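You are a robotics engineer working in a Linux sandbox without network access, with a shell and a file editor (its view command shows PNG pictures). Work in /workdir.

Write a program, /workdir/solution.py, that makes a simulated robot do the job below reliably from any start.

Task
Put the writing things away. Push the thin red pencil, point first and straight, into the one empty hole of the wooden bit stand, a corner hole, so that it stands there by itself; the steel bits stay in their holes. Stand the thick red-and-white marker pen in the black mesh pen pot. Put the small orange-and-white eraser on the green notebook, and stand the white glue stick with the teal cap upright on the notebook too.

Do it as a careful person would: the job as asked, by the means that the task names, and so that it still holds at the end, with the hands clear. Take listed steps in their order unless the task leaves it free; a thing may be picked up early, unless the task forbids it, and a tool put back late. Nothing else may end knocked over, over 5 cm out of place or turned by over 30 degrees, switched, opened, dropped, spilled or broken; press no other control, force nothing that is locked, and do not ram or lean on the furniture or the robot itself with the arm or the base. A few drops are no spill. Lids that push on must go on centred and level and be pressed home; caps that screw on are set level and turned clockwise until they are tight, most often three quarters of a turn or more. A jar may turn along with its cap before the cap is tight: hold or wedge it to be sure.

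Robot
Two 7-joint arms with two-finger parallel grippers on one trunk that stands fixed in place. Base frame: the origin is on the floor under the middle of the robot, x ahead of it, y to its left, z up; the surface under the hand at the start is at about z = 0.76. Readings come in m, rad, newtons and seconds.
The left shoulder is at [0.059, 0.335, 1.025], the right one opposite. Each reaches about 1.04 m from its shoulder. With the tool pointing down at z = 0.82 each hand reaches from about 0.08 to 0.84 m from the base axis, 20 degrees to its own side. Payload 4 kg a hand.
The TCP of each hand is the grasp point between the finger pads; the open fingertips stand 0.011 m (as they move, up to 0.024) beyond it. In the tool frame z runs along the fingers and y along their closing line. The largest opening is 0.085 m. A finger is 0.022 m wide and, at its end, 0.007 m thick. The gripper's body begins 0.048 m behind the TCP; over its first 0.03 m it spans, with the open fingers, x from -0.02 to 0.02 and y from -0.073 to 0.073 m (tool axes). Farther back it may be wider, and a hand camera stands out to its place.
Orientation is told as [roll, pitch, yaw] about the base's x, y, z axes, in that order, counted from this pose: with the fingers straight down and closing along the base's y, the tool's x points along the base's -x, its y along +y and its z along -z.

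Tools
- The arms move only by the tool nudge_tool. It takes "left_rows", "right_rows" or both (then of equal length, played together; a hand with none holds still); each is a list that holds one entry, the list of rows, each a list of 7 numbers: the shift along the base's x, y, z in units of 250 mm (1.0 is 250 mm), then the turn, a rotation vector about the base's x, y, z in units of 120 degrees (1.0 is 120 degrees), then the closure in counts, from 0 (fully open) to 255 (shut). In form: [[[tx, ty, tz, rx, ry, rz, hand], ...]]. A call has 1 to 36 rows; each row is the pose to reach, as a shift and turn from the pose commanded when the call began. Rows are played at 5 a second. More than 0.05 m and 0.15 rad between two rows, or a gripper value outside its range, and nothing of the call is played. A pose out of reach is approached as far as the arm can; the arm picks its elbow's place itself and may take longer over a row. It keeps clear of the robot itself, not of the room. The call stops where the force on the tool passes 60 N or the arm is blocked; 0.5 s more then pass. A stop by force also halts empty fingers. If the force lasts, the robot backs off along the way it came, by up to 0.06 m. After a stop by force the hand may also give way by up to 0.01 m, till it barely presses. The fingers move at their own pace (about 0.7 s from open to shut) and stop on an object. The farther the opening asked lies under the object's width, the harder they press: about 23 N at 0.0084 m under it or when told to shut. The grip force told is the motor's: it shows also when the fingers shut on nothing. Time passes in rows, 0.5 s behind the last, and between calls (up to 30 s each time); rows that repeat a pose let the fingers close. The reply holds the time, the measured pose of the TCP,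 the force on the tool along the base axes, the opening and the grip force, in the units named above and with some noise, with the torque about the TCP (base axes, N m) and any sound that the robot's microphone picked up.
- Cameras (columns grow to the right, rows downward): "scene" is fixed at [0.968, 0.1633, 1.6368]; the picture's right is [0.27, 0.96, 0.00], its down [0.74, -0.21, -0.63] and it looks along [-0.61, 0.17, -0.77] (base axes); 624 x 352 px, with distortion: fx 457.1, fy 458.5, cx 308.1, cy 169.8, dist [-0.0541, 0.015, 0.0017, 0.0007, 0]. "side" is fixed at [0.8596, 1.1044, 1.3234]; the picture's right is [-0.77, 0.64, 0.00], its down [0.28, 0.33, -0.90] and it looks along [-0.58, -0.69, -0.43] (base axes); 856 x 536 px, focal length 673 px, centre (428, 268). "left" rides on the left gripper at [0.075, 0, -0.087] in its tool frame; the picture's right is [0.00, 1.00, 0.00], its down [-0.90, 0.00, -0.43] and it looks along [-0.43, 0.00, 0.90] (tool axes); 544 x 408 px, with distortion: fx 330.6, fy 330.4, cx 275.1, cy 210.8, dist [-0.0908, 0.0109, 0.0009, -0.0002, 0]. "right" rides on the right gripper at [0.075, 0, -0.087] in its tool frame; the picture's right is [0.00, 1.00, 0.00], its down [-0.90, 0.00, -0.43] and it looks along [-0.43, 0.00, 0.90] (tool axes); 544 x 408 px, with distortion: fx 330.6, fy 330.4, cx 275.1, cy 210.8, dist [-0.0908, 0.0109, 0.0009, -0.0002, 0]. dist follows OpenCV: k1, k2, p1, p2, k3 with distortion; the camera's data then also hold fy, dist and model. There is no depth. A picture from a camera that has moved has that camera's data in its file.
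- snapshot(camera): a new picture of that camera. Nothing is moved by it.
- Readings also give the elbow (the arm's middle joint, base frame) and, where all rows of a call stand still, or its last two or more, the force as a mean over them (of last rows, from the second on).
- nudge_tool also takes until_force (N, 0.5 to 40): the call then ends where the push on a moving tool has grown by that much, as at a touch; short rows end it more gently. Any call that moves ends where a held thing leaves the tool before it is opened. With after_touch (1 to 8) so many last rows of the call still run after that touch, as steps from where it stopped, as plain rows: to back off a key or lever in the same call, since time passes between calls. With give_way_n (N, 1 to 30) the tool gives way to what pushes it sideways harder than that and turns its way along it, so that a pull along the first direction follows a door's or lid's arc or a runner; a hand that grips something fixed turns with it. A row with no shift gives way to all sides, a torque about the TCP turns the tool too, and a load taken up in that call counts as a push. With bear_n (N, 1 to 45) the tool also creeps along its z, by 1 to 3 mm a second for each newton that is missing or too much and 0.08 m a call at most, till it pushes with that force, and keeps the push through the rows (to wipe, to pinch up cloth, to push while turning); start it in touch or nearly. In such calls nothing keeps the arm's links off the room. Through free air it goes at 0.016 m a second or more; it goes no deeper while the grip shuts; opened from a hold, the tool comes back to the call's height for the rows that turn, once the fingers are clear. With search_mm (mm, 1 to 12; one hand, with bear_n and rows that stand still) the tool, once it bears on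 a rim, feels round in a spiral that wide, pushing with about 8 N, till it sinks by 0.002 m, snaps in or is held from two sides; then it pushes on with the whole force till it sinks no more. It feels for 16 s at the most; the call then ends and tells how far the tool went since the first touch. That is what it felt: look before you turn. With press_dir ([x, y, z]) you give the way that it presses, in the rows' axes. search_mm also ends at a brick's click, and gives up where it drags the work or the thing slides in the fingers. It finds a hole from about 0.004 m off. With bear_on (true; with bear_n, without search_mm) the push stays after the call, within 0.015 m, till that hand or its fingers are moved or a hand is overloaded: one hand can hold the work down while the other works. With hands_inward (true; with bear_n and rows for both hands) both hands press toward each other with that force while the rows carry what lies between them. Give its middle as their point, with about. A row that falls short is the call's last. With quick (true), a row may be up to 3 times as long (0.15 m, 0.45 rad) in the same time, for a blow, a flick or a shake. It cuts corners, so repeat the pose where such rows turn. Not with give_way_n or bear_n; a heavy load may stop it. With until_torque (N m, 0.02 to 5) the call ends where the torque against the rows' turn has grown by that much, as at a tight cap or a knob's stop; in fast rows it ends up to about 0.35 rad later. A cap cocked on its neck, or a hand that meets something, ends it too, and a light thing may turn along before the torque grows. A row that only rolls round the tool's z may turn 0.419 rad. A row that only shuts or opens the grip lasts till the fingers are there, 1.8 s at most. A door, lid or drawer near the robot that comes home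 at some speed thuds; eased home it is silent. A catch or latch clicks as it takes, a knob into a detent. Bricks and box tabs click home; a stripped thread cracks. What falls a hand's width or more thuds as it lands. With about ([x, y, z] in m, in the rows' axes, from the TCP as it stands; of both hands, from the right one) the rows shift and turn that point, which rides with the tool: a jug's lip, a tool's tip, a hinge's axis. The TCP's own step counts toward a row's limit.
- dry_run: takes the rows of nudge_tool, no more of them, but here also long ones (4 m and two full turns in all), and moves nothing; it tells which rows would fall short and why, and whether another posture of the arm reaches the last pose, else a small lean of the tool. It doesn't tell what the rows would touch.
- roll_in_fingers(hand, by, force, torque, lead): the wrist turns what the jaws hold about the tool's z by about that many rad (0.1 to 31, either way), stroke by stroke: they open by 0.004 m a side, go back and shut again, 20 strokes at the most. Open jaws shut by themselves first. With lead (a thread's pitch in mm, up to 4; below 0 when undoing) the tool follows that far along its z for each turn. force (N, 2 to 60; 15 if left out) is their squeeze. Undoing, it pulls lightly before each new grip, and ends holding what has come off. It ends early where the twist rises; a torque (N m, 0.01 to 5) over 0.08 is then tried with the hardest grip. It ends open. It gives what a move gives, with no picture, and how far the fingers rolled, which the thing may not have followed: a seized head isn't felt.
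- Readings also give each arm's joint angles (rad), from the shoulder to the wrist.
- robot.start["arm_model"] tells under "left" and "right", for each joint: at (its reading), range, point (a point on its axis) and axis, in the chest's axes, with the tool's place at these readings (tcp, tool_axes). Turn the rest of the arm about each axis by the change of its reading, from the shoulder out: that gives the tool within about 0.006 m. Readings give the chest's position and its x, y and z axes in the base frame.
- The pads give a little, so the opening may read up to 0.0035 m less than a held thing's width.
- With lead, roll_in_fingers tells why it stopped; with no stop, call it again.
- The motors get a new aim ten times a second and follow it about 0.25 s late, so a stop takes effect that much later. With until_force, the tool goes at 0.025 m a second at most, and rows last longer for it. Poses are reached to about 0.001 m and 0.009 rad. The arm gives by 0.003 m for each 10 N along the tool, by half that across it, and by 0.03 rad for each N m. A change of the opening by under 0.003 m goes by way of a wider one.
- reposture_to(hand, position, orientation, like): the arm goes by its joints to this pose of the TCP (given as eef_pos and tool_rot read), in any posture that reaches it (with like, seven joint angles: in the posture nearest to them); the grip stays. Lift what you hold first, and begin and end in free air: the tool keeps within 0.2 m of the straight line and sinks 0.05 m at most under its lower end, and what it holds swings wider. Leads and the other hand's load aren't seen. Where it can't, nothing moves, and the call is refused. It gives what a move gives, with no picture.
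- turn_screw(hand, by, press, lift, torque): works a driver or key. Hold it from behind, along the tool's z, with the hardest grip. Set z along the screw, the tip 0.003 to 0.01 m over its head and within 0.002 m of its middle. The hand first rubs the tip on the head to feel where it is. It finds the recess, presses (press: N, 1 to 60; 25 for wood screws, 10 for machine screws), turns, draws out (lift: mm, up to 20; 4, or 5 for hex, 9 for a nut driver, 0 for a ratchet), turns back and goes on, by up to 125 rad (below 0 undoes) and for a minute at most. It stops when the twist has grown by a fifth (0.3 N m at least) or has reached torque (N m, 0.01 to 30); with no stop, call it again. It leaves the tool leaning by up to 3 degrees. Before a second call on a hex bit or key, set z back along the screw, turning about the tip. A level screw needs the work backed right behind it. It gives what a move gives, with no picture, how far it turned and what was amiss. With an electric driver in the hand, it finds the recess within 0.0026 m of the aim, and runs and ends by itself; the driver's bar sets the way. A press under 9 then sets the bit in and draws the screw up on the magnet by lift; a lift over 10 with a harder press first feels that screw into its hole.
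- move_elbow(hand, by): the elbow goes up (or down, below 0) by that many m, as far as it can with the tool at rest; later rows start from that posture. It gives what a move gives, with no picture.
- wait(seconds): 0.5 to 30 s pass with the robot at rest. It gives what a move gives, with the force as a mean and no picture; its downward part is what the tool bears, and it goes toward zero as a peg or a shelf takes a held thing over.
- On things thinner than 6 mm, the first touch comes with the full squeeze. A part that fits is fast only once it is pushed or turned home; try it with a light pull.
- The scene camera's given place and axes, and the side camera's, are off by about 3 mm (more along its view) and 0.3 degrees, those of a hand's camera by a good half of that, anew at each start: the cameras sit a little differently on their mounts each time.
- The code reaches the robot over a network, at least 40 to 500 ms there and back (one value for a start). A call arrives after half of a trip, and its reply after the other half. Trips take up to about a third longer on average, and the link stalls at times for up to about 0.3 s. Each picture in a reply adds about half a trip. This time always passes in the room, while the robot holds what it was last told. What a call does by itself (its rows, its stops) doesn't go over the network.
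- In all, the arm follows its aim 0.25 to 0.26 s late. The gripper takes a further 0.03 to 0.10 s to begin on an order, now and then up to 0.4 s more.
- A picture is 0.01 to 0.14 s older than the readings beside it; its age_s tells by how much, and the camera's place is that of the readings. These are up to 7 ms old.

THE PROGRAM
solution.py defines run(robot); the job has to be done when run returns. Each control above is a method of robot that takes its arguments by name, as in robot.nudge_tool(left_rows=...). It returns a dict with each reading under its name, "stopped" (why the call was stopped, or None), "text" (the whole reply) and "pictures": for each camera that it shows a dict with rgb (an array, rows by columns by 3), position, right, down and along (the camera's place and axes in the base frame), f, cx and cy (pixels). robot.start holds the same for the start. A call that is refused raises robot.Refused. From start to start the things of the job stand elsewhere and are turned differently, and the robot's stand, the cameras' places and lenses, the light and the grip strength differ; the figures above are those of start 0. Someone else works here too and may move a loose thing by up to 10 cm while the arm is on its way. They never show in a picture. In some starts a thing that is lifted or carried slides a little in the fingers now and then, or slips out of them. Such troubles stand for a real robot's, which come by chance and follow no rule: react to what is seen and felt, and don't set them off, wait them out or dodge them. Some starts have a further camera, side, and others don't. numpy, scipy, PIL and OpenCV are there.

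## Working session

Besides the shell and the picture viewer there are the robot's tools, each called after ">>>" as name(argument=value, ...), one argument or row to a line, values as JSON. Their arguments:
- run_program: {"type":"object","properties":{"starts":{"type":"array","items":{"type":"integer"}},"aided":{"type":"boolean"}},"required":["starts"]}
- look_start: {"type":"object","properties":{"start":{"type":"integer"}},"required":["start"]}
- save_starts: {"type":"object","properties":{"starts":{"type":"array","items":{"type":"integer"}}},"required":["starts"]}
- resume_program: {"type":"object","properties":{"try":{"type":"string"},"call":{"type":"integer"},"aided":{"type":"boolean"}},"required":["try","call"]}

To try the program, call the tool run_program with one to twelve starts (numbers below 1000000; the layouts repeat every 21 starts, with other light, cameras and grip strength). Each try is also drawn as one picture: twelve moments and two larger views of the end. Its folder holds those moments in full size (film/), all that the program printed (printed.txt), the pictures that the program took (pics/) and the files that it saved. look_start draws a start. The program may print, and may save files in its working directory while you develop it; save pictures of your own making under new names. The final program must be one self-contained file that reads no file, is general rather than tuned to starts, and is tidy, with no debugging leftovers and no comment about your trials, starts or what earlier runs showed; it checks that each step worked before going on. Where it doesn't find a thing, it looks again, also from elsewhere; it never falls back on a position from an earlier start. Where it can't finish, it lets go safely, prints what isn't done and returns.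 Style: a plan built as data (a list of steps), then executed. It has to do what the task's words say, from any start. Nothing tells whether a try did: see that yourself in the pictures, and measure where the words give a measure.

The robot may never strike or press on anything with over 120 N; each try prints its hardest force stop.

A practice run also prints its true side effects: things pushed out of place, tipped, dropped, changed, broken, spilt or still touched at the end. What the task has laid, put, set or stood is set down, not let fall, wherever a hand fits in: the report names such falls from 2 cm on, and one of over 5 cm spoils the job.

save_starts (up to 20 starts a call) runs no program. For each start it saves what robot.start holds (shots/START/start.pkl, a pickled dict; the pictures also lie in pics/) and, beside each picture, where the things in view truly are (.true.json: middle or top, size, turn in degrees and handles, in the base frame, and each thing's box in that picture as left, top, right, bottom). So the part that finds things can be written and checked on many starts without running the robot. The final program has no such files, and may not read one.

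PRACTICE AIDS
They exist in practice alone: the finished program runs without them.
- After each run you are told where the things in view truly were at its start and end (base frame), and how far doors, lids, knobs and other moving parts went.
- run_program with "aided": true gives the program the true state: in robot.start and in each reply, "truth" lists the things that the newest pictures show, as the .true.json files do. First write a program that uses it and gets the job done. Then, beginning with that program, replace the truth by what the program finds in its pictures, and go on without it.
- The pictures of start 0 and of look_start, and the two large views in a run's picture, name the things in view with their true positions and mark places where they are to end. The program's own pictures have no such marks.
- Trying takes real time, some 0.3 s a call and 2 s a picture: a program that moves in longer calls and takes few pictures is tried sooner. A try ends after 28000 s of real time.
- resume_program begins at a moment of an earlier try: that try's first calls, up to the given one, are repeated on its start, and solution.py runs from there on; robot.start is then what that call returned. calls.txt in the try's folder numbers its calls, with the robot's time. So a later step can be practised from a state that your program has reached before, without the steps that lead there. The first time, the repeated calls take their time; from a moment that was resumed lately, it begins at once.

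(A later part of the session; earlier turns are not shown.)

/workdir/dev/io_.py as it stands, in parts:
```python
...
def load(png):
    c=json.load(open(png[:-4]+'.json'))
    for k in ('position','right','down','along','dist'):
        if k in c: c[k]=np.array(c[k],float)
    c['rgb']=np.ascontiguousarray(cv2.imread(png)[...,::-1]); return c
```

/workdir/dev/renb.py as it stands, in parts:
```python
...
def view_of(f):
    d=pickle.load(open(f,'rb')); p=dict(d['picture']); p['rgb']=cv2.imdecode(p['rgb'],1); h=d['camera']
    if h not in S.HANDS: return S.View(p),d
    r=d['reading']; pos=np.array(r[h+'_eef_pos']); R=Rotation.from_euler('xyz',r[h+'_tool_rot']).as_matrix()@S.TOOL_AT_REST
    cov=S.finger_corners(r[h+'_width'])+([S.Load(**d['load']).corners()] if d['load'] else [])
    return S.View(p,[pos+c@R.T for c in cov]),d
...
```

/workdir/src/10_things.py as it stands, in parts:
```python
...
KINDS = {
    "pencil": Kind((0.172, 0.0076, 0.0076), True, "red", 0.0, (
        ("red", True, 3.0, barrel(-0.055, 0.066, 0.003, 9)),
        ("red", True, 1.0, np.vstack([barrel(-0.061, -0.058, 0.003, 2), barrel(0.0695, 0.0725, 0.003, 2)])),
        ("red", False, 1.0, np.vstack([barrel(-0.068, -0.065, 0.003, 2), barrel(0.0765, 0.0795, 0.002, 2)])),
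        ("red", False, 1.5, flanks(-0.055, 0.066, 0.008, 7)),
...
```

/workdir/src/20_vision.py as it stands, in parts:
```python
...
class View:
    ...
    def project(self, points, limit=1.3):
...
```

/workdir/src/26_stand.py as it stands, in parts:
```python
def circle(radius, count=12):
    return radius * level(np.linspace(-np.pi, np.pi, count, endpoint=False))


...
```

```bash
cd /workdir && cat src/70_put.py src/80_plan.py
```

```text
# ---------------------------------------------------------------- putting away

HOLE_CONTRAST = 0.35
MOST_SLIDE = 0.05           # a load may hang this much lower in the fingers than where it was gripped
# The pencil's lean toward the hand and to the side, before and after it is propped on the hole's rim.
FIRST_LEAN, LAST_LEAN = np.radians([-1.3, 0.4]), np.radians([0.35, 1.65])
SKID = np.radians(3.1)      # with more lean than this its point slides away


def find_empty_hole(desk):
    """Looks closely at the stand's four corner holes, from further sides while in doubt."""
    votes = np.zeros(len(CORNER_HOLES))
    for _ in range(4):
        stand = desk.locate("stand")
        desk.look_at(stand.centre, 0.24, tilts=(0.2, 0.45))
        view = desk.look_again("stand")
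        desk.failed.append((desk.arm.hand, desk.arm.pose))
        if view:
            desk.believe(fit_holes(view, desk.things["stand"]))
            corners = desk.things["stand"].point(CORNER_HOLES)
            if view.shows(corners) > 0.99:
                votes += emptiness(view, corners)
            if np.diff(np.sort(votes))[-1] > 0.1:
                desk.hole = CORNER_HOLES[np.argmax(votes)]
                desk.failed.clear()
                return
    raise Setback("no corner hole looks empty")


def outward(desk):
    """The level direction from the empty hole to its corner of the stand."""
    return desk.things["stand"].frame @ unit(np.sign(desk.hole) * [1, 1, 0])


def hole_spots(desk, step):
    return np.array([[*desk.things["stand"].point(desk.hole - HOLE_DEPTH * UP), 0.0]])


def pot_spots(desk, step):
    return np.array([[*desk.things["pot"].centre[:2], TABLE + POT_FLOOR, 0.0]])


def notebook_spots(desk, step):
    """Places well inside the cover. The first thing goes off the middle, to leave room for the second."""
    notebook = desk.things["notebook"]
    local = grid((-0.05, -0.025, 0.0, 0.025, 0.05), (-0.03, 0.0, 0.03), (notebook.height / 2,))
    points = notebook.point(local)
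    others = [thing for thing in desk.things.values()
              if thing.name not in ("notebook", step.thing) and notebook.inset(thing.centre) > 0]
    free = np.abs(local[:, 0]) > 0.04
    if others:
        free = np.array([min(apart(point, other.centre) for other in others) > 0.065 for point in points])
    return np.column_stack([points, 30 * np.linalg.norm(local[:, :2], axis=1) + 30 * ~free])


def see_target(desk, step):
    return desk.look_again(step.target, others=False)


def see_hole(desk, step):
    """Places the stand anew by its empty hole, or forgets it if that isn't about where it should be."""
    view, stand = desk.arm.view(), desk.things["stand"]
    hole, contrast = centre_hole(view, stand.point(desk.hole))
    if contrast < HOLE_CONTRAST or emptiness(view, hole[None])[0] < 0.3:
        desk.forget("stand")
        return None
    desk.believe(replace(stand, centre=stand.centre + hole - stand.point(desk.hole)))
    return view


def bring(desk, step, see):
    """Carries the load to just over its target, following that if it is moved.
    Gives the pose in which to put it and the last picture."""
    arm, view = desk.arm, None
    for _ in range(6):
        prepare(desk, step)
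        poses, costs = puts_for(desk, step, arm.hand, arm.load)
        if costs.min() > RULED_OUT:
            raise Setback(f"the {arm.hand} hand can't get at the {step.target}")
        hovers = moved(poses, *step.hover)
        choice = np.argmin(costs + desk.effort(arm.hand, hovers))
        if view and arm.is_at(hovers[choice], 0.02, 0.15):
            return poses[choice], view
        desk.go(arm, hovers, costs, then=lambda choice: [moved(poses[choice], up=step.over), poses[choice]])
        view = see(desk, step)
    raise Setback(f"the {step.target} doesn't stay where it was seen")


def let_go(desk, back=0.08):
    """Opens the fingers and draws them away; the thing is taken to be where they left it."""
    arm = desk.arm
    load, arm.load = arm.load, None
    desk.believe(load.at(arm.pose))
    arm.set_fingers(min(load.width + RELEASE, MAX_OPENING))
    with suppress(Stalled):
        arm.follow(moved(arm.pose, back=0.6 * back), moved(arm.pose, back=back, up=0.03))


def lay_down(desk, poses, costs=0.0):
    """Lowers the load at the cheapest of these poses until it touches, and lets go."""
    arm = desk.arm
    desk.go(arm, moved(poses, up=0.04), costs)
    arm.lower(moved(arm.pose, up=-0.055), step=0.003)
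    let_go(desk, back=0.0)


def put_back(desk):
    """Sets the load down again where and as it lay."""
    first = desk.taken_with[desk.arm.load.name]
    lay_down(desk, pose_of(first.pose[:3], first.pose[3], first.pose[4] + desk.arm.load.tilt - first.load.tilt))


def lay_anew(desk, step):
    """Sets the load down where it was at first, turned so that a grip serves for its step."""
    arm, load, first = desk.arm, desk.arm.load, desk.first_seen[step.thing]
    turns = YAWS[::2]
    yaws = arm.pose[3] + first.yaw - load.at(arm.pose).yaw + turns
    poses = pose_with(load.foot, np.append(first.centre[:2], TABLE), yaws, load.tilt)
    costs = np.array([best_grip(desk, step, load.at(pose))[1] for pose in poses])
    lay_down(desk, poses, costs + 30 * np.abs(np.sin(turns)) + desk.pose_costs(arm, poses))


def pull_out(desk):
    """Draws the pencil out of the hole and lays it down again, to take it afresh."""
    arm = desk.arm
    arm.follow(pose_of(arm.position - 0.015 * arm.axes @ arm.load.down, *arm.pose[3:]), moved(arm.pose, up=0.045))
    desk.pencil_floor = None
    put_back(desk)


def set_down(desk, step):
    """Lowers the load onto its target until it touches, and lets go there."""
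    pose, _ = bring(desk, step, see_target)
    arm = desk.arm
    desk.go(arm, moved(pose, up=step.over))
    if not arm.lower(moved(pose, up=-0.025), step=0.004):
        raise Setback(f"the {step.thing} met nothing where the {step.target} should be")
    if arm.position[2] > pose[2] + MOST_SLIDE:
        desk.forget(step.target)
        raise Setback(f"the {step.thing} met something on its way down")
    let_go(desk)


def turn_face_up(desk, step):
    """If the eraser has landed face down, it is taken by one end, set on the other a little
    past upright, and left to settle on its other face."""
    tipping = replace(step, ends=(1, -1), holds=((0.05, 0.96, 0),))
    for _ in range(2):
        line_up(desk, step)
        if shows_lettering(desk.arm.view(), desk.things[step.thing]):
            return
        print(f"  the {step.thing} lies face down")
        take(desk, tipping)
        tilt = desk.arm.load.tilt - 0.3
        desk.arm.load = replace(desk.arm.load, down=np.array([-np.sin(tilt), 0.0, np.cos(tilt)]))
        set_down(desk, tipping)
        desk.forget(step.thing)


def stand_in_pot(desk, step):
    """Sets the marker down in the pot. If it slips right over the pot, it may be there all the same."""
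    try:
        set_down(desk, step)
    except Slipped as slip:
        place = desk.last_seen["pot"]
        if apart(desk.arm.position, place) > 0.07:
            raise
        print(f"  {slip} over the pot")
        desk.believe(Thing("marker", place + 0.025 * UP, UP))
        desk.arm.set_fingers(0.04)
        desk.arm.follow(moved(desk.arm.pose, up=0.07))


def pencil_lean(desk):
    """Looks at the held pencil and gives its lean as a level vector."""
    arm = desk.arm
    desk.watch.update(arm.view())
    return -(arm.axes @ arm.load.down) * [1, 1, 0]


def prop_up(desk):
    """The hole is too wide to hold the pencil upright, unless its point lies against the wall and
    it leans a little onto the rim there. So the point is drawn to the wall, toward the hand and
    to one side, and set on the floor; only then is the pencil tipped that way."""
    arm, stand = desk.arm, desk.things["stand"]
    floor, lean = arm.position[2], pencil_lean(desk)
    near = level(stand.yaw + np.round((arm.pose[3] - stand.yaw) / (np.pi / 2)) * np.pi / 2)
    side = np.cross(UP, near)
    ways = np.array([near, np.copysign(1.0, lean @ side) * side])
    arm.edge(0.003 * UP, np.cross(UP, FIRST_LEAN @ ways - lean), about=arm.in_room(arm.load.foot))
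    drags = np.array([[0.003, 0.0, 0.0], [0.004, 0.003, 0.25], [0.005, 0.004, 1.0]])
    arm.shift(*drags @ np.vstack([ways, (floor - 0.001 - arm.position[2]) * UP]))
    for _ in range(3):
        lacking = np.maximum(LAST_LEAN - ways @ pencil_lean(desk), 0.0)
        if lacking.max() < np.radians(0.35):
            break
        arm.shift(0.11 * lacking @ ways - 0.0002 * UP)


def release_pencil(desk):
    """Opens the fingers just clear of the propped pencil. If it follows a pad, they take it again."""
    arm = desk.arm
    desk.pencil_floor = arm.in_room(arm.load.foot)
    arm.set_fingers(arm.load.width + 0.008)
    if abs(pencil_lean(desk) @ arm.axes[:, 1]) > SKID:
        arm.set_fingers(SHUT)
        pull_out(desk)
        raise Setback("the pencil didn't stand by itself")
    let_go(desk)
    if gauge_lean(desk).slope > TOPPLED:
        raise Setback("the pencil toppled in the hole")


def probe(desk, aim, yaw, depth):
    """Lowers the pencil over a point until it meets something. Gives where its point then
    seems to be, and the picture."""
    arm = desk.arm
    pose = pose_with(arm.load.foot, aim, yaw, arm.load.tilt)
    height = max(arm.position[2] - pose[2], 0.005)
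    arm.follow(moved(arm.pose, up=pose[2] + height - arm.position[2]), moved(pose, up=height))
    touched = arm.lower(moved(pose, up=-depth), step=0.002 if height < 0.01 else 0.003)
    view = arm.view()
    desk.watch.update(view)
    tip = arm.in_room(arm.load.foot)
    if not touched or tip[2] > aim[2] + 0.009:
        desk.forget("stand")
        raise Setback("the pencil doesn't meet the stand where it should")
    return tip, view


def push_in(desk, step):
    """Rests the pencil's point on the wood beside the hole, where one picture shows exactly how
    far apart the two are, then pushes it home and sets it plumb."""
    pose, view = bring(desk, step, see_hole)
    desk.watch.update(view)
    stand, sideways = desk.things["stand"], axes_of(pose)[:, 1]
    hole = stand.point(desk.hole)
    desk.pencil_floor = hole - HOLE_DEPTH * UP
    tip, view = probe(desk, hole + np.copysign(0.0105, sideways @ outward(desk)) * sideways, pose[3], 0.012)
    seen, contrast = centre_hole(view, hole)
    aim = tip + seen - view.on_plane(view.project(tip), hole[2])[0]
    for offset in np.vstack([[0, 0, 0], circle(0.002, 5)]) if contrast > HOLE_CONTRAST else ():
        tip, _ = probe(desk, aim + offset, pose[3], HOLE_DEPTH + 0.005)
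        if tip[2] < aim[2] - 0.7 * HOLE_DEPTH:
            prop_up(desk)
            return release_pencil(desk)
    desk.forget("stand")
    raise Setback("the pencil doesn't find the hole")


def pencil_stands(desk, views):
    fit = find_in_hole(views, desk.pencil_floor)
    return fit if fit.score > 0.7 and fit.slope < TOPPLED else None


def marker_stands(desk, views):
    place = desk.last_seen["pot"]
    fit = find_in_pot(views[-1], place)
    good = fit.score > 0.73 and views[-1].shows(outline_of(fit)) > 0.7
    return replace(fit, centre=np.append(place[:2], fit.centre[2]), axis=UP) if good else None


def on_notebook(name, upright):
    def check(desk, views):
        fit, notebook = desk.sight(views[-1], name, desk.things[name].centre), desk.things.get("notebook")
        good = fit and notebook and fit.score > 0.7 and fit.upright == upright and notebook.inset(fit.centre) > 0.02
        return fit if good else None
    return check


# ---------------------------------------------------------------- the plan

@dataclass(frozen=True)
class Step:
    words: str
    thing: str
    target: str
    spots: object           # gives the places (x, y, z, dislike) for the thing's foot
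    put: object
    check: object           # gives the thing if pictures show it put away
    over: float             # the height from which the thing is lowered
    hover: tuple            # up, back, aside and across from the end pose: there the target is looked at again
    ends: tuple = ()        # the ends (along its x) that may go down; none if it is laid flat
    holds: tuple = ()       # ways to grip it: distance from that end, the fingers' slant, dislike


PLAN = [
    Step("push the pencil into the empty hole of the bit stand", "pencil", "stand",
         hole_spots, push_in, pencil_stands, over=0.037, hover=(0.037, 0.0, 0.05, 0.018), ends=(1,),
         holds=((0.12, 0.785, 0), (0.138, 0.785, 3), (0.12, 0.61, 6), (0.09, 0.785, 25), (0.09, 0.61, 30))),
    Step("stand the marker in the pen pot", "marker", "pot",
         pot_spots, stand_in_pot, marker_stands, over=0.12, hover=(0.0, 0.19, 0.0, 0.07), ends=(-1, 1),
         holds=((0.118, 0.785, 0), (0.118, 0.61, 3), (0.116, 0.45, 7))),
    Step("put the eraser on the notebook", "eraser", "notebook",
         notebook_spots, set_down, on_notebook("eraser", False), over=0.03, hover=(0.03, 0.19)),
    Step("stand the glue stick on the notebook", "glue", "notebook",
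         notebook_spots, set_down, on_notebook("glue", True), over=MOST_SLIDE, hover=(0.03, 0.17), ends=(-1,),
         holds=((0.066, 0.785, 0), (0.075, 0.61, 5))),
]
TRIES = 10      # at each step ...
ROUNDS = 3      # ... in each round through what is left of the plan


def prepare(desk, step):
    """Makes sure that a step's target is known."""
    desk.locate(step.target, sure=step.target == "pot")
    if step.target == "stand" and desk.hole is None:
        find_empty_hole(desk)


def confirm(desk, step, views):
    """Tells whether one of these pictures, or else a close look, shows a step's result."""
    if step.thing not in desk.things:
        return False
    fit, looks = None, itertools.chain(([view] for view in views), desk.look_round(desk.things[step.thing].centre))
    with suppress(Setback):
        fit = next(filter(None, (step.check(desk, look) for look in looks)), None)
    if fit:
        desk.believe(fit)
        desk.put_away.add(step.thing)
    else:
        desk.forget(step.thing)
    return bool(fit)


def recover(desk, step, setback, give_up):
    """Gets the hand clear after a setback; to give up, it also sets its load down."""
    arm = desk.arm
    try:
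        if isinstance(setback, Slipped):
            desk.last_seen[step.thing] = np.append(arm.position[:2], TABLE)
            arm.set_fingers(0.03)
        if arm and arm.position[2] < TABLE + 0.25:
            arm.follow(moved(arm.pose, up=0.07))
        if arm and arm.load and give_up:
            put_back(desk)
    except Setback as second:
        print(f"  and {second}")


def carry_out(desk, step):
    desk.failed.clear()
    desk.bad_grips.clear()
    for attempt in range(TRIES):
        hopeless = False
        try:
            fetch(desk, step)
            step.put(desk, step)
            if step.thing not in desk.put_away and not confirm(desk, step, [desk.arm.view()]):
                print(f"  the {step.thing} isn't where it belongs")
        except Setback as setback:
            print(f"  {setback}")
            hopeless = isinstance(setback, Missing)
            recover(desk, step, setback, give_up=hopeless or attempt % 2 == 1)
        if hopeless or step.thing in desk.put_away:
            return


def withdraw(desk):
    """Sets down whatever is still held, if need be right under the hand, and draws the hand clear."""
    arm = desk.arm
    if not arm:
        return
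    with suppress(Setback):
        if arm.load:
            put_back(desk)
    with suppress(Setback):
        if arm.load:
            arm.lower(moved(arm.pose, up=TABLE - arm.position[2]), step=0.005)
            let_go(desk, back=0.0)
    with suppress(Setback):
        desk.park(arm)


def still_to_do(desk):
    """Looks at the whole job once more and gives the steps whose result isn't there."""
    withdraw(desk)
    views = desk.fixed_views()
    return [step for step in PLAN if step.thing not in desk.put_away or not confirm(desk, step, views)]


def run(robot):
    desk, steps = Desk(robot), PLAN
    for _ in range(ROUNDS):
        for step in steps:
            carry_out(desk, step)
        steps = still_to_do(desk)
        if not steps:
            break
    withdraw(desk)
    for step in steps:
        print(f"NOT DONE: {step.words}")
```

```bash
cd /workdir && cat src/30_model.py src/40_arm.py; cat dev/hook.py; cat dev/falsestat.py dev/renb.py dev/crop.py
```

```text
# ---------------------------------------------------------------- choosing poses and routes

UPPER_ARM, FOREARM, WRIST_TO_TCP = 0.4208, 0.3143, 0.3095
JOINT_SIGNS = {"left": np.array([-1, 1, 1, 1, 1, 1, 1]), "right": np.array([1, 1, -1, 1, -1, 1, -1])}
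# Lowest and highest angles: shoulder swing (outward), elbow, forearm roll, wrist, tool roll.
EASY = np.array([[-0.8, 0.6, -1.8, 0.5, -2.4], [1.8, 2.2, 1.8, 1.7, 2.4]])
UTMOST = np.array([[-1.5, 0.2, -2.8, 0.12, -3.4], [2.4, 2.5, 2.8, 1.98, 3.4]])
RULED_OUT = 100.0           # costs are counted in seconds; this much means "not this way"
SPEED, TURN_SPEED = 0.22, 0.66
CRUISE = TABLE + 0.11       # on the way, hand and load stay above this ...
BERTH = 0.03                # ... and this far from every known thing
YAWS = np.linspace(-np.pi, np.pi, 24, endpoint=False)


def posture(shoulder, poses):
    """Joint angles, elbow and wrist of the arm with its elbow up."""
    axes = axes_of(poses)
    wrist = poses[..., :3] - WRIST_TO_TCP * axes[..., 2]
    way = wrist - shoulder
    reach = np.linalg.norm(way, axis=-1)
    cosine = (reach ** 2 - UPPER_ARM ** 2 - FOREARM ** 2) / (2 * UPPER_ARM * FOREARM)
    bend = np.arccos(np.clip(cosine, -1, 1)) - np.maximum(cosine - 1, 0)
    swing = np.arctan2(way[..., 1], way[..., 0])
    lean = np.arccos(way[..., 2] / reach) - np.arctan2(FOREARM * np.sin(bend), UPPER_ARM + FOREARM * np.cos(bend))
    forearm = tool_frame(swing, np.pi - lean - bend) * [-1, -1, 1]
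    hand = np.swapaxes(forearm, -1, -2) @ axes * [-1, -1, 1]
    angles = [swing, lean, np.zeros_like(lean), bend, np.arctan2(hand[..., 1, 2], hand[..., 0, 2]),
              np.arccos(np.clip(hand[..., 2, 2], -1, 1)), np.arctan2(hand[..., 2, 1], -hand[..., 2, 0])]
    return np.stack(angles, -1), wrist - FOREARM * forearm[..., 2], wrist


def strain(shoulder, angles):
    """The cost of postures near the ends of the joints' ranges."""
    angles = angles[..., [0, 3, 4, 5, 6]] * [np.sign(shoulder[1]), 1, 1, 1, 1]
    excess = np.maximum(((angles[..., None, :] - EASY) / (UTMOST - EASY)).max(-2), 0)
    return (5 * excess ** 2 + RULED_OUT * ramp(excess, 1.0, 1.1)).sum(-1)


def placed(shoulder, poses, balls):
    """Middles and radii of the tool's balls and of the forearm's at these poses."""
    _, elbow, wrist = posture(shoulder, poses)
    middles = poses[..., None, :3] + balls[:, :3] @ np.swapaxes(axes_of(poses), -1, -2)
    forearm = wrist[..., None, :] + np.array([[0.25], [0.5], [0.75]]) * (elbow - wrist)[..., None, :]
    return np.concatenate([middles, forearm], -2), np.append(balls[:, 3], [0.055] * 3)


def posts_of(thing):
    """Upright cylinders (x, y, radius, top) that enclose a thing."""
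    length, width, _ = thing.kind.size
    if thing.upright:
        return [[*thing.centre[:2], thing.kind.sway + (width + length * thing.slope) / 2, thing.top]]
    if thing.name == "notebook":
        points = thing.point(grid((-0.072, 0, 0.072), (-0.043, 0.043), (0,)))
        middles = [[*point[:2], 0.038, thing.top] for point in points]
    else:
        along = np.linspace(-1, 1, int(length / 0.03) + 1) * (length - width) / 2
        top = thing.top + (BIT_HEIGHT if thing.name == "stand" else 0.0)
        middles = [[*(thing.centre + x * thing.axis)[:2], 0.55 * width, top] for x in along]
    corners = grid((-1, 1), (-1, 1), (0,)) * (np.array(thing.kind.size) / 2 - 0.007) if width > 0.05 else ()
    return middles + [[*thing.point(corner)[:2], 0.009, thing.top] for corner in corners]


def gaps(middles, radii, posts):
    """Each ball's distance from the nearest post."""
    beside = np.hypot(middles[..., :1] - posts[:, 0], middles[..., 1:2] - posts[:, 1]) - posts[:, 2]
    above = middles[..., 2:] - posts[:, 3]
    outside = np.hypot(np.maximum(beside, 0), np.maximum(above, 0))
    return (outside + np.minimum(np.maximum(beside, above), 0)).min(-1) - radii


def pose_cost(shoulder, poses, balls, posts):
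    """The cost of poses that strain the arm or bring it close to things."""
    gap = gaps(*placed(shoulder, poses, balls), posts).min(-1)
    closeness = 10 * ramp(gap, BERTH, 0.0) ** 2 + 10 * ramp(gap, 0.008, 0.002) + RULED_OUT * ramp(gap, 0.002, -0.004)
    return strain(shoulder, posture(shoulder, poses)[0]) + closeness


def duration(steps):
    """How long the arm takes for these changes of pose."""
    return np.maximum(np.linalg.norm(steps[..., :3], axis=-1) / SPEED,
                      np.linalg.norm(steps[..., 3:], axis=-1) / TURN_SPEED)


def nearest_turn(poses, start):
    """The same poses with their yaw counted the short way round from `start`."""
    return pose_of(poses[..., :3], start[..., 3] + wrap(poses[..., 3] - start[..., 3]), poses[..., 4])


def wound(shoulder, poses, start, roll=None):
    """The same poses with their yaw counted the way round that the last joint, now at `roll`,
    can go from `start`."""
    before, after = posture(shoulder, start)[0], posture(shoulder, poses)[0]
    roll = before[6] if roll is None else roll + wrap(before[6] - roll)
    nearest = roll + wrap(after[..., 6] - roll)
    turn = after[..., 0] - before[0] + roll - np.where(np.abs(nearest) < 3.25, nearest, after[..., 6])
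    return nearest_turn(poses, pose_of(poses[..., :3], start[3] + turn, 0.0))


def route_cost(shoulder, roll, routes, balls, posts):
    """The cost of routes of equally many corners; `roll` is the last joint's present angle."""
    steps = np.diff(routes, axis=1)
    share = np.linspace(0, 1, 12, endpoint=False)[:, None]
    poses = (routes[:, :-1, None] + share * steps[:, :, None]).reshape(len(routes), -1, 5)
    poses = np.concatenate([poses, routes[:, -1:]], 1)
    angles = np.unwrap(posture(shoulder, poses)[0], axis=1)
    angles[..., 6] += 2 * np.pi * np.round((roll - angles[:, :1, 6]) / (2 * np.pi))
    strains = strain(shoulder, angles)
    middles, radii = placed(shoulder, poses, balls)
    gap, height = gaps(middles, radii, posts), middles[..., 2] - radii
    least_gap, least_height = BERTH, CRUISE
    for end in (slice(0, 1), slice(-1, None)):
        away = middles - middles[:, end]
        least_gap = np.minimum(least_gap, gap[:, end] - 0.002 + 0.25 * np.linalg.norm(away, axis=-1))
        least_height = np.minimum(least_height, height[:, end] - 0.004 + 0.7 * np.linalg.norm(away[..., :2], axis=-1))
    closeness = np.maximum(least_gap - gap, 0).max((1, 2)) + 0.4 * np.maximum(least_height - height, 0).max((1, 2))
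    length = duration(steps).sum(1) + 2 * np.linalg.norm(steps[..., :3], axis=-1).sum(1)
    return length + np.maximum(strains.max(1) - strains[:, 0], strains[:, -1]) + RULED_OUT * closeness / 0.015


def best_route(start, goal, cost):
    """Bends the straight way at two corners for as long as that lowers its cost."""
    rng = np.random.default_rng(0)
    route = np.linspace(start, goal, 4)
    raised = np.array([[start, moved(start, up=up), moved(goal, up=max(start[2] + up - goal[2], 0)), goal]
                       for up in (0.03, 0.06, 0.1, 0.15, 0.2, 0.26)])
    trials = np.concatenate([route[None], raised])
    for spread in (1.0, 1.0, 0.7, 0.7, 0.5, 0.5, 0.3, 0.3, 0.2):
        costs = cost(trials)
        route = trials[np.argmin(costs)]
        trials = np.repeat(route[None], 40, 0)
        changes = rng.normal(size=(36, 2, 5)) * (rng.random((36, 2, 5)) < 0.3)
        trials[4:, 1:3] += changes * spread * [0.05, 0.05, 0.07, 0.6, 0.4]
        trials[1:4] += np.array([0.15, 0.4, 1.0])[:, None, None] * (np.linspace(start, goal, 4) - route)
    return route, float(costs.min())


# ---------------------------------------------------------------- moving

ROW_TIME = 0.2
ROW_UNITS = np.repeat([0.25, np.radians(120)], 3)
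TOOL_AT_REST = np.diag([-1.0, 1.0, -1.0])   # the tool's axes at roll, pitch and yaw 0
SHUT = 0.0
TOUCH = 3.0                                 # newtons


def spread_along(corners, shares):
    """Poses at these shares of the time that a route takes."""
    times = np.append(0, np.cumsum(duration(np.diff(corners, axis=0)) + 1e-6))
    return np.column_stack([np.interp(shares * times[-1], times, values) for values in corners.T])


class Arm:
    """One arm with its hand and camera."""

    def __init__(self, robot, hand):
        self.robot, self.hand, self.reading = robot, hand, robot.start
        chest = np.array(robot.start["chest position"])
        base = np.array(robot.start["arm_model"][hand]["point"][0])
        self.shoulder = chest + [base[0], base[1], 0.0] @ np.array(robot.start["chest axes"])
        self.opening = MAX_OPENING
        self.load = None

    def read(self, name):
        return np.array(self.reading[f"{self.hand}_{name}"], float)

    @property
    def position(self):
        return self.read("eef_pos")

    @property
    def axes(self):
        return Rotation.from_euler("xyz", self.read("tool_rot")).as_matrix() @ TOOL_AT_REST

    @property
    def pose(self):
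        axes = self.axes
        return pose_of(self.position, np.arctan2(axes[0, 1], -axes[1, 1]), np.arctan2(axes[2, 0], -axes[2, 2]))

    @property
    def roll(self):
        return JOINT_SIGNS[self.hand][6] * self.read("joint angles")[6]

    def in_room(self, local):
        return self.position + np.asarray(local) @ self.axes.T

    def in_tool(self, point):
        return (point - self.position) @ self.axes

    def is_at(self, pose, distance, angle):
        miss = nearest_turn(pose, self.pose) - self.pose
        return np.linalg.norm(miss[:3]) < distance and np.linalg.norm(miss[3:]) < angle

    def balls(self):
        if self.load is None:
            return hand_balls(self.opening)
        return np.vstack([hand_balls(self.load.width), self.load.balls()])

    def view(self, picture=None):
        """What the hand's camera sees past the fingers and their load."""
        picture = picture or self.robot.snapshot(camera=self.hand)["pictures"][self.hand]
        covered = finger_corners(float(self.read("width"))) + ([self.load.corners()] if self.load else [])
        return View(picture, [self.in_room(corners) for corners in covered])

    def changes(self, poses):
        """The shifts and turns that lead through these poses; the turns may grow past half a circle."""
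        turns = Rotation.from_matrix(axes_of(poses) @ self.axes.T).as_rotvec()
        for before, turn in zip(turns, turns[1:]):
            if np.linalg.norm(turn - before) > np.pi:
                turn -= 2 * np.pi * unit(turn)
        return np.hstack([poses[:, :3] - self.position, turns])

    def rows(self, changes):
        closure = min(round((MAX_OPENING - self.opening) * 3000), 255)
        return {f"{self.hand}_rows": [[[*row, closure] for row in (changes / ROW_UNITS).tolist()]]}

    def call(self, control, **arguments):
        """Makes a move, checks that the load is still there and tells whether the move was stopped."""
        try:
            self.reading = control(**arguments)
        except self.robot.Refused as refusal:
            raise Stalled(f"a move was refused: {refusal}") from None
        if self.load and self.read("width") < 0.55 * self.load.width:
            name, self.load = self.load.name, None
            raise Slipped(f"the {name} slipped out of the fingers")
        return bool(self.reading["stopped"])

    def nudge(self, changes, **options):
        return self.call(self.robot.nudge_tool, **self.rows(changes), **options)

    def corners(self, poses):
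        corners = np.array([self.pose, *poses])
        corners[:, 3] = np.unwrap(corners[:, 3])
        return corners

    def follow(self, *poses):
        """Goes through these poses in straight lines, starting and ending gently."""
        corners = self.corners(poses)
        count = int(np.ceil(duration(np.diff(corners, axis=0)).sum() / ROW_TIME - 1.4))
        pace = np.array([0.5] + [1.0] * max(count, 0) + [0.65, 0.3, 0.08])
        way = spread_along(corners, np.cumsum(pace) / pace.sum())
        turned = np.linalg.norm(np.diff(way[:, 3:], axis=0), axis=1).sum()
        for part in np.array_split(way, max(len(way) // 36, int(turned / 2.8)) + 1):
            if self.nudge(self.changes(part)):
                raise Stalled(f"the {self.hand} arm was stopped on its way")
        if not self.is_at(corners[-1], 0.008, 0.05):
            raise Stalled(f"the {self.hand} arm fell short of its goal")

    def lower(self, pose, step):
        """Goes down to a pose in small steps, first lining up with it, and tells whether it met something."""
        drop = self.position[2] - pose[2]
        count = int(np.clip(np.ceil(drop / step), 1, 35))
        way = np.array([moved(pose, up=drop * share) for share in np.linspace(1, 0, count + 1)])
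        return self.nudge(self.changes(way), until_force=TOUCH)

    def edge(self, shift, turn=(0.0, 0.0, 0.0), about=None):
        """Makes a small shift, and a small turn (a rotation vector) about a point."""
        options = {} if about is None else {"about": (about - self.position).tolist()}
        self.nudge(np.outer([0.3, 0.6, 0.85, 1.0, 1.0], [*shift, *turn]), **options)

    def shift(self, *shifts):
        """Goes slowly through these small shifts from where it is."""
        corners = np.vstack([np.zeros(3), *shifts])
        way = np.vstack([*(np.linspace(a, b, 4)[1:] for a, b in zip(corners, corners[1:])), corners[-1]])
        self.nudge(np.hstack([way, np.zeros_like(way)]))

    def set_fingers(self, opening):
        self.opening = opening
        self.nudge(np.zeros((1, 6)))

    def reaches(self, *poses):
        """Asks the robot whether the arm can go through these poses from where it is."""
        way = spread_along(self.corners(poses), np.linspace(0, 1, 37)[1:])
        try:
            return "fall short" not in self.robot.dry_run(**self.rows(self.changes(way)))["text"]
        except self.robot.Refused:
            return False

    def travel(self, goal, posts, then=()):
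        """Goes round the posts to a pose from which the poses `then` can be reached.
        Tells whether there was such a way."""
        start, balls, roll = self.pose, self.balls(), self.roll
        route, cost = best_route(start, wound(self.shoulder, goal, start, roll),
                                 lambda routes: route_cost(self.shoulder, roll, routes, balls, posts))
        way = spread_along(route, np.linspace(0, 1, 61)[1:])
        if cost > RULED_OUT or not self.reaches(*way, *then):
            return False
        self.follow(*way)
        return True

    @property
    def twisted(self):
        """Whether the elbow has strayed far from the posture for which the routes are planned."""
        return abs(self.read("joint angles")[2]) > 1.0

    def raise_elbow(self):
        """Goes by the joints into the planned posture, ending at the present pose in free air."""
        with suppress(self.robot.Refused):
            self.reading = self.robot.reposture_to(
                hand=self.hand, position=self.position.tolist(), orientation=self.read("tool_rot").tolist(),
                like=(JOINT_SIGNS[self.hand] * posture(self.shoulder, self.pose)[0]).tolist())

    def unwind(self):
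        """Rises to where the upper arm can stand upright, and raises the elbow there."""
        ahead = unit((self.position - self.shoulder) * [1, 1, 0])
        easy = pose_of(self.shoulder + 0.36 * ahead + 0.13 * UP, self.pose[3], 0.0)
        with suppress(Stalled):
            self.follow(moved(self.pose, up=0.6 * max(easy[2] - self.position[2], 0.0)), easy)
        if self.position[2] > easy[2] - 0.08:
            self.raise_elbow()


# ======== DEV HOOK ========
import time as _time, traceback as _tb, pickle as _pk
_LIMIT = 520
class _Abort(Exception): pass
_LOG = open("log.txt", "w")
_T = {}
_N = {'pencil':'pencil','marker pen':'marker','glue stick':'glue','eraser':'eraser','notebook':'notebook','bit stand':'stand','pen pot':'pot'}
def _log(*a):
    print(*a, file=_LOG); _LOG.flush()
def _f(v, k=3): return '[' + ' '.join(f'{x:.{k}f}' for x in np.ravel(v)) + ']'
class _Proxy:
    def __init__(s, r):
        s._r = r; s.start = r.start; s.Refused = r.Refused; s.n = 0; s.t = 0; s.last = {}; s.desk = None; s.truth(r.start, True)
    def truth(s, reply, quiet=False):
        for t in reply.get('truth', []):
            if 'hole' in t['name']: _T['hole'] = t
            n = _N.get(t['name'])
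            if n:
                o = _T.get(n); _T[n] = t
                if o and (np.linalg.norm(np.array(o['centre']) - t['centre']) > 0.0025):
                    _log(f"      TRUTH {n} {_f(o['centre'])} -> {_f(t['centre'])} yaw {o['yaw']}->{t['yaw']} tilt {t.get('tilt')} z {t.get('foot_top_z')}")
    def __getattr__(s, name):
        def call(**kw):
            s.n += 1
            try: r = getattr(s._r, name)(**kw)
            except s.Refused as e:
                _log(f'#{s.n} {name} REFUSED {e}'); s.n -= 1; raise
            if name == 'snapshot':
                _log(f"#{s.n} snap {kw['camera']}"); s.truth(r)
                p = dict(r['pictures'][kw['camera']]); p['rgb'] = cv2.imencode('.png', np.asarray(p['rgb'], np.uint8))[1]
                _pk.dump(dict(picture=p, camera=kw['camera'], truth=dict(_T), reading=s.last.get(kw['camera']), load=s.desk and s.desk.arm and s.desk.arm.load and vars(s.desk.arm.load)), open(f'v{s.n:03d}.pkl', 'wb'))
            elif name == 'dry_run':
                if 'fall short' in r['text']: _log(f"#{s.n} dry {r['text'][:330]!r}")
            else:
                h = kw.get('hand') or ('left' if 'left_rows' in kw else 'right'); rows = kw.get(h + '_rows', [[]])[0]
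                s.last[h] = {k: v for k, v in r.items() if k.startswith(h)}
                if r['time_s'] > _LIMIT: raise _Abort()
                R = Rotation.from_euler('xyz', r[h + '_tool_rot']).as_matrix() @ TOOL_AT_REST
                _log(f"#{s.n} t{r['time_s']} {name[:5]} {h[0]} n{len(rows)}{' uf' if 'until_force' in kw else ''} p{_f(r[h+'_eef_pos'],4)} y{np.degrees(np.arctan2(R[0,1],-R[1,1])):.0f} t{np.degrees(np.arctan2(R[2,0],-R[2,2])):.0f} w{r[h+'_width']} f{_f(r[h+'_force'],1)} q{_f(r[h+'_joint angles'][2:],1)}"
                     + (f" STOP {r['stopped'][:110]}" if r['stopped'] else '') + ''.join(f' {k}={r[k]}' for k in r if 'sound' in k or 'hear' in k))
            return r
        return call
def _err(t):
    n = t.name
    if n not in _T: return ''
    d = t.centre - _T[n]['centre']; y = np.degrees(t.yaw) - _T[n]['yaw'] + (90 if n == 'notebook' else 0)
    y = (y + 90) % 180 - 90 if n in ('notebook', 'stand') else (y + 180) % 360 - 180
    return f"err {_f(d*1e3,0)}" + ('' if t.upright else f' {y:.1f}')
_believe = Desk.believe
def _b(s, t):
    _log(f"    see {t.name} {t.score:.2f} {_f(t.centre[:2])}{' up' if t.upright else ''} {_err(t)}"); _believe(s, t)
Desk.believe = _b
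def _wrap(name, show):
    f = globals()[name]
    def g(*a, **k):
        t0 = _time.process_time(); r = f(*a, **k); _log(f'    {name} {show(r, *a)} cpu {_time.process_time()-t0:.1f}'); return r
    globals()[name] = g
_wrap('best_grip', lambda r, *a: f'{r[0].hand} {_f(r[0].pose,2)} w{r[0].load.width} cost {r[1]:.1f}')
_wrap('best_route', lambda r, *a: f'to {_f(a[1],2)} cost {r[1]:.1f}')
_wrap('emptiness', lambda r, v, h: f"{_f(r,2)} true {np.argmin([apart(p,_T['hole']['top']) for p in h]) if 'hole' in _T else ''}")
_wrap('centre_hole', lambda r, v, h: f"{r[1]:.2f} shift {_f((r[0]-h)[:2]*1e3,1)} err {_f((r[0]-_T['hole']['top'])[:2]*1e3,1) if 'hole' in _T else ''}")
#, lambda r, v, t, ax: f"{_f(r,4)} shift {_f((r-t)*1e3,1)} true {_T.get('pencil',{}).get('centre')} {_T.get('pencil',{}).get('tilt')} {_T.get('pencil',{}).get('foot_top_z')}")
_wrap('find_in_hole', lambda r, *a: f'{r.score:.2f} lean {_f(-r.axis[:2],3)} {_err(r)}')
_wrap('find_in_pot', lambda r, *a: f'{r.score:.2f} {_f(r.axis,2)} {_err(r)}')
_wrap('lay_anew', lambda r, *a: 'LAID ANEW')
_look = Desk.look_again
def _la(s, name, *a, **k):
    old = s.things[name].centre; sight = s.sight; got = []
    def spy(view, n, near=None):
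        f = sight(view, n, near)
        if n == name: got.append((f, view))
        return f
    s.sight = spy
    try: r = _look(s, name, *a, **k)
    finally: del s.sight
    if not r:
        f, v = got[0]; _log(f'    LOST {name}', f and f'{f.score:.2f} shows {v.shows(outline_of(f)):.2f} {_err(f)}')
    return r
Desk.look_again = _la
_init = Desk.__init__
def _i(s, robot):
    robot.desk = s; s.arm = None; _init(s, robot)
Desk.__init__ = _i
_wrap('paint_ends', lambda r, *a: f'{_f(np.array(r)*1e3,2)}')
_upd = PencilWatch.update
def _u(s, view):
    _upd(s, view); a = s.arm; d = -(a.axes @ a.load.down); t = _T.get('pencil'); h = _T.get('hole')
    _log(f"    WATCH lean {_f(np.degrees(d[:2]),2)} tip {_f(a.in_room(a.load.foot),4)} centre {_f(a.in_room(a.load.centre),4)} true {t and (t['centre'], t['yaw'], t.get('foot_top_z'))} hole {h and h['top']}")
PencilWatch.update = _u
_print = print
def print(*a, **k):
    _print(*a, **k)
    if 'file' not in k: _log('>>>', *a)
_run = run
def run(robot):
    try: _run(_Proxy(robot))
    except _Abort: print('ABORT')
    except Exception:
        _log(_tb.format_exc()); raise
# true and best false fits per thing on recorded pictures
import sys; sys.path.insert(0,'/workdir/dev'); from renb import *
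from multiprocessing import Pool
cv2.setNumThreads(1)
names=sys.argv[1].split(',')
def one(f):
    v,d=view_of(f); T=d['truth']; out=[]
    for n in names:
        if n not in T: continue
        c=np.array(T[n]['centre'],float); h=np.diff(T[n]['foot_top_z'])[0]
        if d['load'] and d['load']['name']==n: continue
        up=int(h>0.05); sup=c[2]-S.KINDS[n].size[0 if up else 2]/2
        if (abs(sup-0.76)<0.003 or abs(sup-0.773)<0.003) and v.shows(c[None])>0.5 and not (up and n!='glue'):
            t=S.find(v,n,sup,up,c,0.03)
            if t and S.apart(t.centre,c)<0.025: out.append((f[14:],d['camera'],n,'true',t.score,v.shows(S.outline_of(t)),np.linalg.norm(v.eye-t.centre),t.centre,t.axis))
        # mask the true thing (and where it could be mistaken for itself)
        box=c+S.grid((-1,1),(-1,1),(-1,1))*[0.012 if up else S.KINDS[n].size[0]/2]*1*np.array([1,1,0])+S.grid((-1,1),(-1,1),(-1,1))*np.array([0.02,0.02,h/2+0.01])
        if ((box-v.eye)@v.axes[2]).max()>0.02:
            m=np.ones_like(v.open); cv2.fillConvexPoly(m,cv2.convexHull(np.round(v.project(box,limit=9.0)).astype(np.int32)),0.0)
            keep=v.colour[S.KINDS[n].key].copy(); v.colour[S.KINDS[n].key]*=m
        else: keep=None
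        for u,_ in S.KINDS[n].stances:
            t=S.find(v,n,0.76,u)
            if t: out.append((f[14:],d['camera'],n,'false',t.score,v.shows(S.outline_of(t)),np.linalg.norm(v.eye-t.centre),t.centre,t.axis))
        if keep is not None: v.colour[S.KINDS[n].key]=keep
    return out
fs=sorted(sum([glob.glob(f'/workdir/runs/{g}_start*/v*.pkl') for g in sys.argv[2:]],[]))
with Pool(2) as p: R=sum(p.map(one,fs,8),[])
pickle.dump(R,open('/workdir/dev/falsestat.pkl','wb'))
for n in names:
  for lab,sel in (('close',lambda r:r[1] in S.HANDS and r[6]<0.36 and r[5]>0.9),('far',lambda r:r[1] in S.HANDS and r[6]>=0.36 and r[5]>0.9),('part',lambda r:r[1] in S.HANDS and r[6]<0.36 and 0.4<r[5]<=0.9),('fixed',lambda r:r[1] not in S.HANDS)):
    t=[r[4] for r in R if r[2]==n and r[3]=='true' and sel(r)]; x=[r[4] for r in R if r[2]==n and r[3]=='false' and sel(r)]
    if t and x: print(f'{n:7}{lab:6} true {len(t):4}',np.round(np.percentile(t,[0,1,5,25,50]),2),f'false {len(x):4}',np.round(np.percentile(x,[50,90,99,100]),2))
import sys,glob,pickle,cv2,numpy as np
sys.path.insert(0,'/workdir'); import solution as S
from scipy.spatial.transform import Rotation
def view_of(f):
    d=pickle.load(open(f,'rb')); p=dict(d['picture']); p['rgb']=cv2.imdecode(p['rgb'],1); h=d['camera']
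    if h not in S.HANDS: return S.View(p),d
    r=d['reading']; pos=np.array(r[h+'_eef_pos']); R=Rotation.from_euler('xyz',r[h+'_tool_rot']).as_matrix()@S.TOOL_AT_REST
    cov=S.finger_corners(r[h+'_width'])+([S.Load(**d['load']).corners()] if d['load'] else [])
    return S.View(p,[pos+c@R.T for c in cov]),d
if __name__=='__main__':
  for n in (92,96,99,102,106,109,116,122,126):
    v,d=view_of(f'/workdir/runs/037_start58/v{n:03d}.pkl'); t=np.array(d['truth']['notebook']['centre'])
    for off in ([0,0,0],[0.07,-0.06,0]):
        f=S.find(v,'notebook',near=t+off); print(n, round(f.score,2), round(v.shows(S.outline_of(f)),2), np.round((f.centre-t)*1e3), round(np.degrees(f.yaw)-d['truth']['notebook']['yaw']),end=' | ')
    print()
# crop.py out name RUN:n ...  -> crops round a thing's true place
import sys; sys.path.insert(0,'/workdir/dev'); from renb import *
ims=[]
for a in sys.argv[3:]:
    run,n=a.split(':'); f=[f for f in sorted(glob.glob(f'/workdir/runs/{run}/v*.pkl')) if int(f[-7:-4])>=int(n)][0]
    v,d=view_of(f); c=v.project(np.array(d['truth'][sys.argv[2]]['centre'],float))
    im=cv2.getRectSubPix(v.rgb,(150,150),tuple(map(float,c)))[...,::-1]; im=cv2.resize(np.ascontiguousarray(im),(300,300),interpolation=cv2.INTER_CUBIC)
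    cv2.putText(im,run[4:]+':'+f[-7:-4],(5,18),0,0.5,(0,255,255),1); ims.append(im)
while len(ims)%4: ims.append(ims[0]*0)
cv2.imwrite(f'/workdir/view/{sys.argv[1]}.png',np.vstack([np.hstack(ims[i:i+4]) for i in range(0,len(ims),4)]))
```

```bash
cd /workdir && cat > dev/falseshow.py <<'EOF'
# falseshow.py out thing kind(true|false) n [lowest]
import sys; sys.path.insert(0,'/workdir/dev'); from renb import *
R=pickle.load(open('/workdir/dev/falsestat.pkl','rb'))
out,name,kind,n=sys.argv[1],sys.argv[2],sys.argv[3],int(sys.argv[4])
sel=sys.argv[5] if len(sys.argv)>5 else 'all'
F={'all':lambda r:True,'close':lambda r:r[1] in S.HANDS and r[6]<0.36 and r[5]>0.9,'far':lambda r:r[1] in S.HANDS and r[6]>=0.36 and r[5]>0.9,'fixed':lambda r:r[1] not in S.HANDS}[sel]
L=sorted([r for r in R if r[2]==name and r[3]==kind and F(r)],key=lambda r:-r[4] if kind=='false' else r[4])
ims=[];seen={}
for r in L:
    key=(r[0].split('/')[0],tuple(np.round(r[7][:2]/0.05)))
    if seen.get(key,0)>=2: continue
    seen[key]=seen.get(key,0)+1
    v,d=view_of('/workdir/runs/'+r[0]); c=v.project(r[7]); half=int(max(30,S.KINDS[name].size[0]*0.95*v.focal[0]/r[6]))
    im=cv2.getRectSubPix(v.rgb,(2*half,2*half),tuple(map(float,c)))[...,::-1]; im=cv2.resize(np.ascontiguousarray(im),(220,220),interpolation=cv2.INTER_CUBIC)
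    for e,col in ((0.5,(0,255,0)),(-0.5,(255,0,0))):
        p=(v.project(r[7]+e*S.KINDS[name].size[0]*r[8])-c)*110/half+110; cv2.circle(im,tuple(map(int,p)),2,col,-1)
    cv2.putText(im,f'{r[0][9:-4]} {r[4]:.2f} d{r[6]:.2f}',(3,14),0,0.42,(0,255,255),1); ims.append(im)
    if len(ims)>=n: break
while len(ims)%6: ims.append(ims[0]*0)
cv2.imwrite(f'/workdir/view/{out}.png',np.vstack([np.hstack(ims[i:i+6]) for i in range(0,len(ims),6)]))
EOF
python3 dev/falseshow.py fe eraser false 18 && python3 dev/falseshow.py fm marker false 12 && python3 dev/falseshow.py te eraser true 18 close
```

```text
(no output)
```

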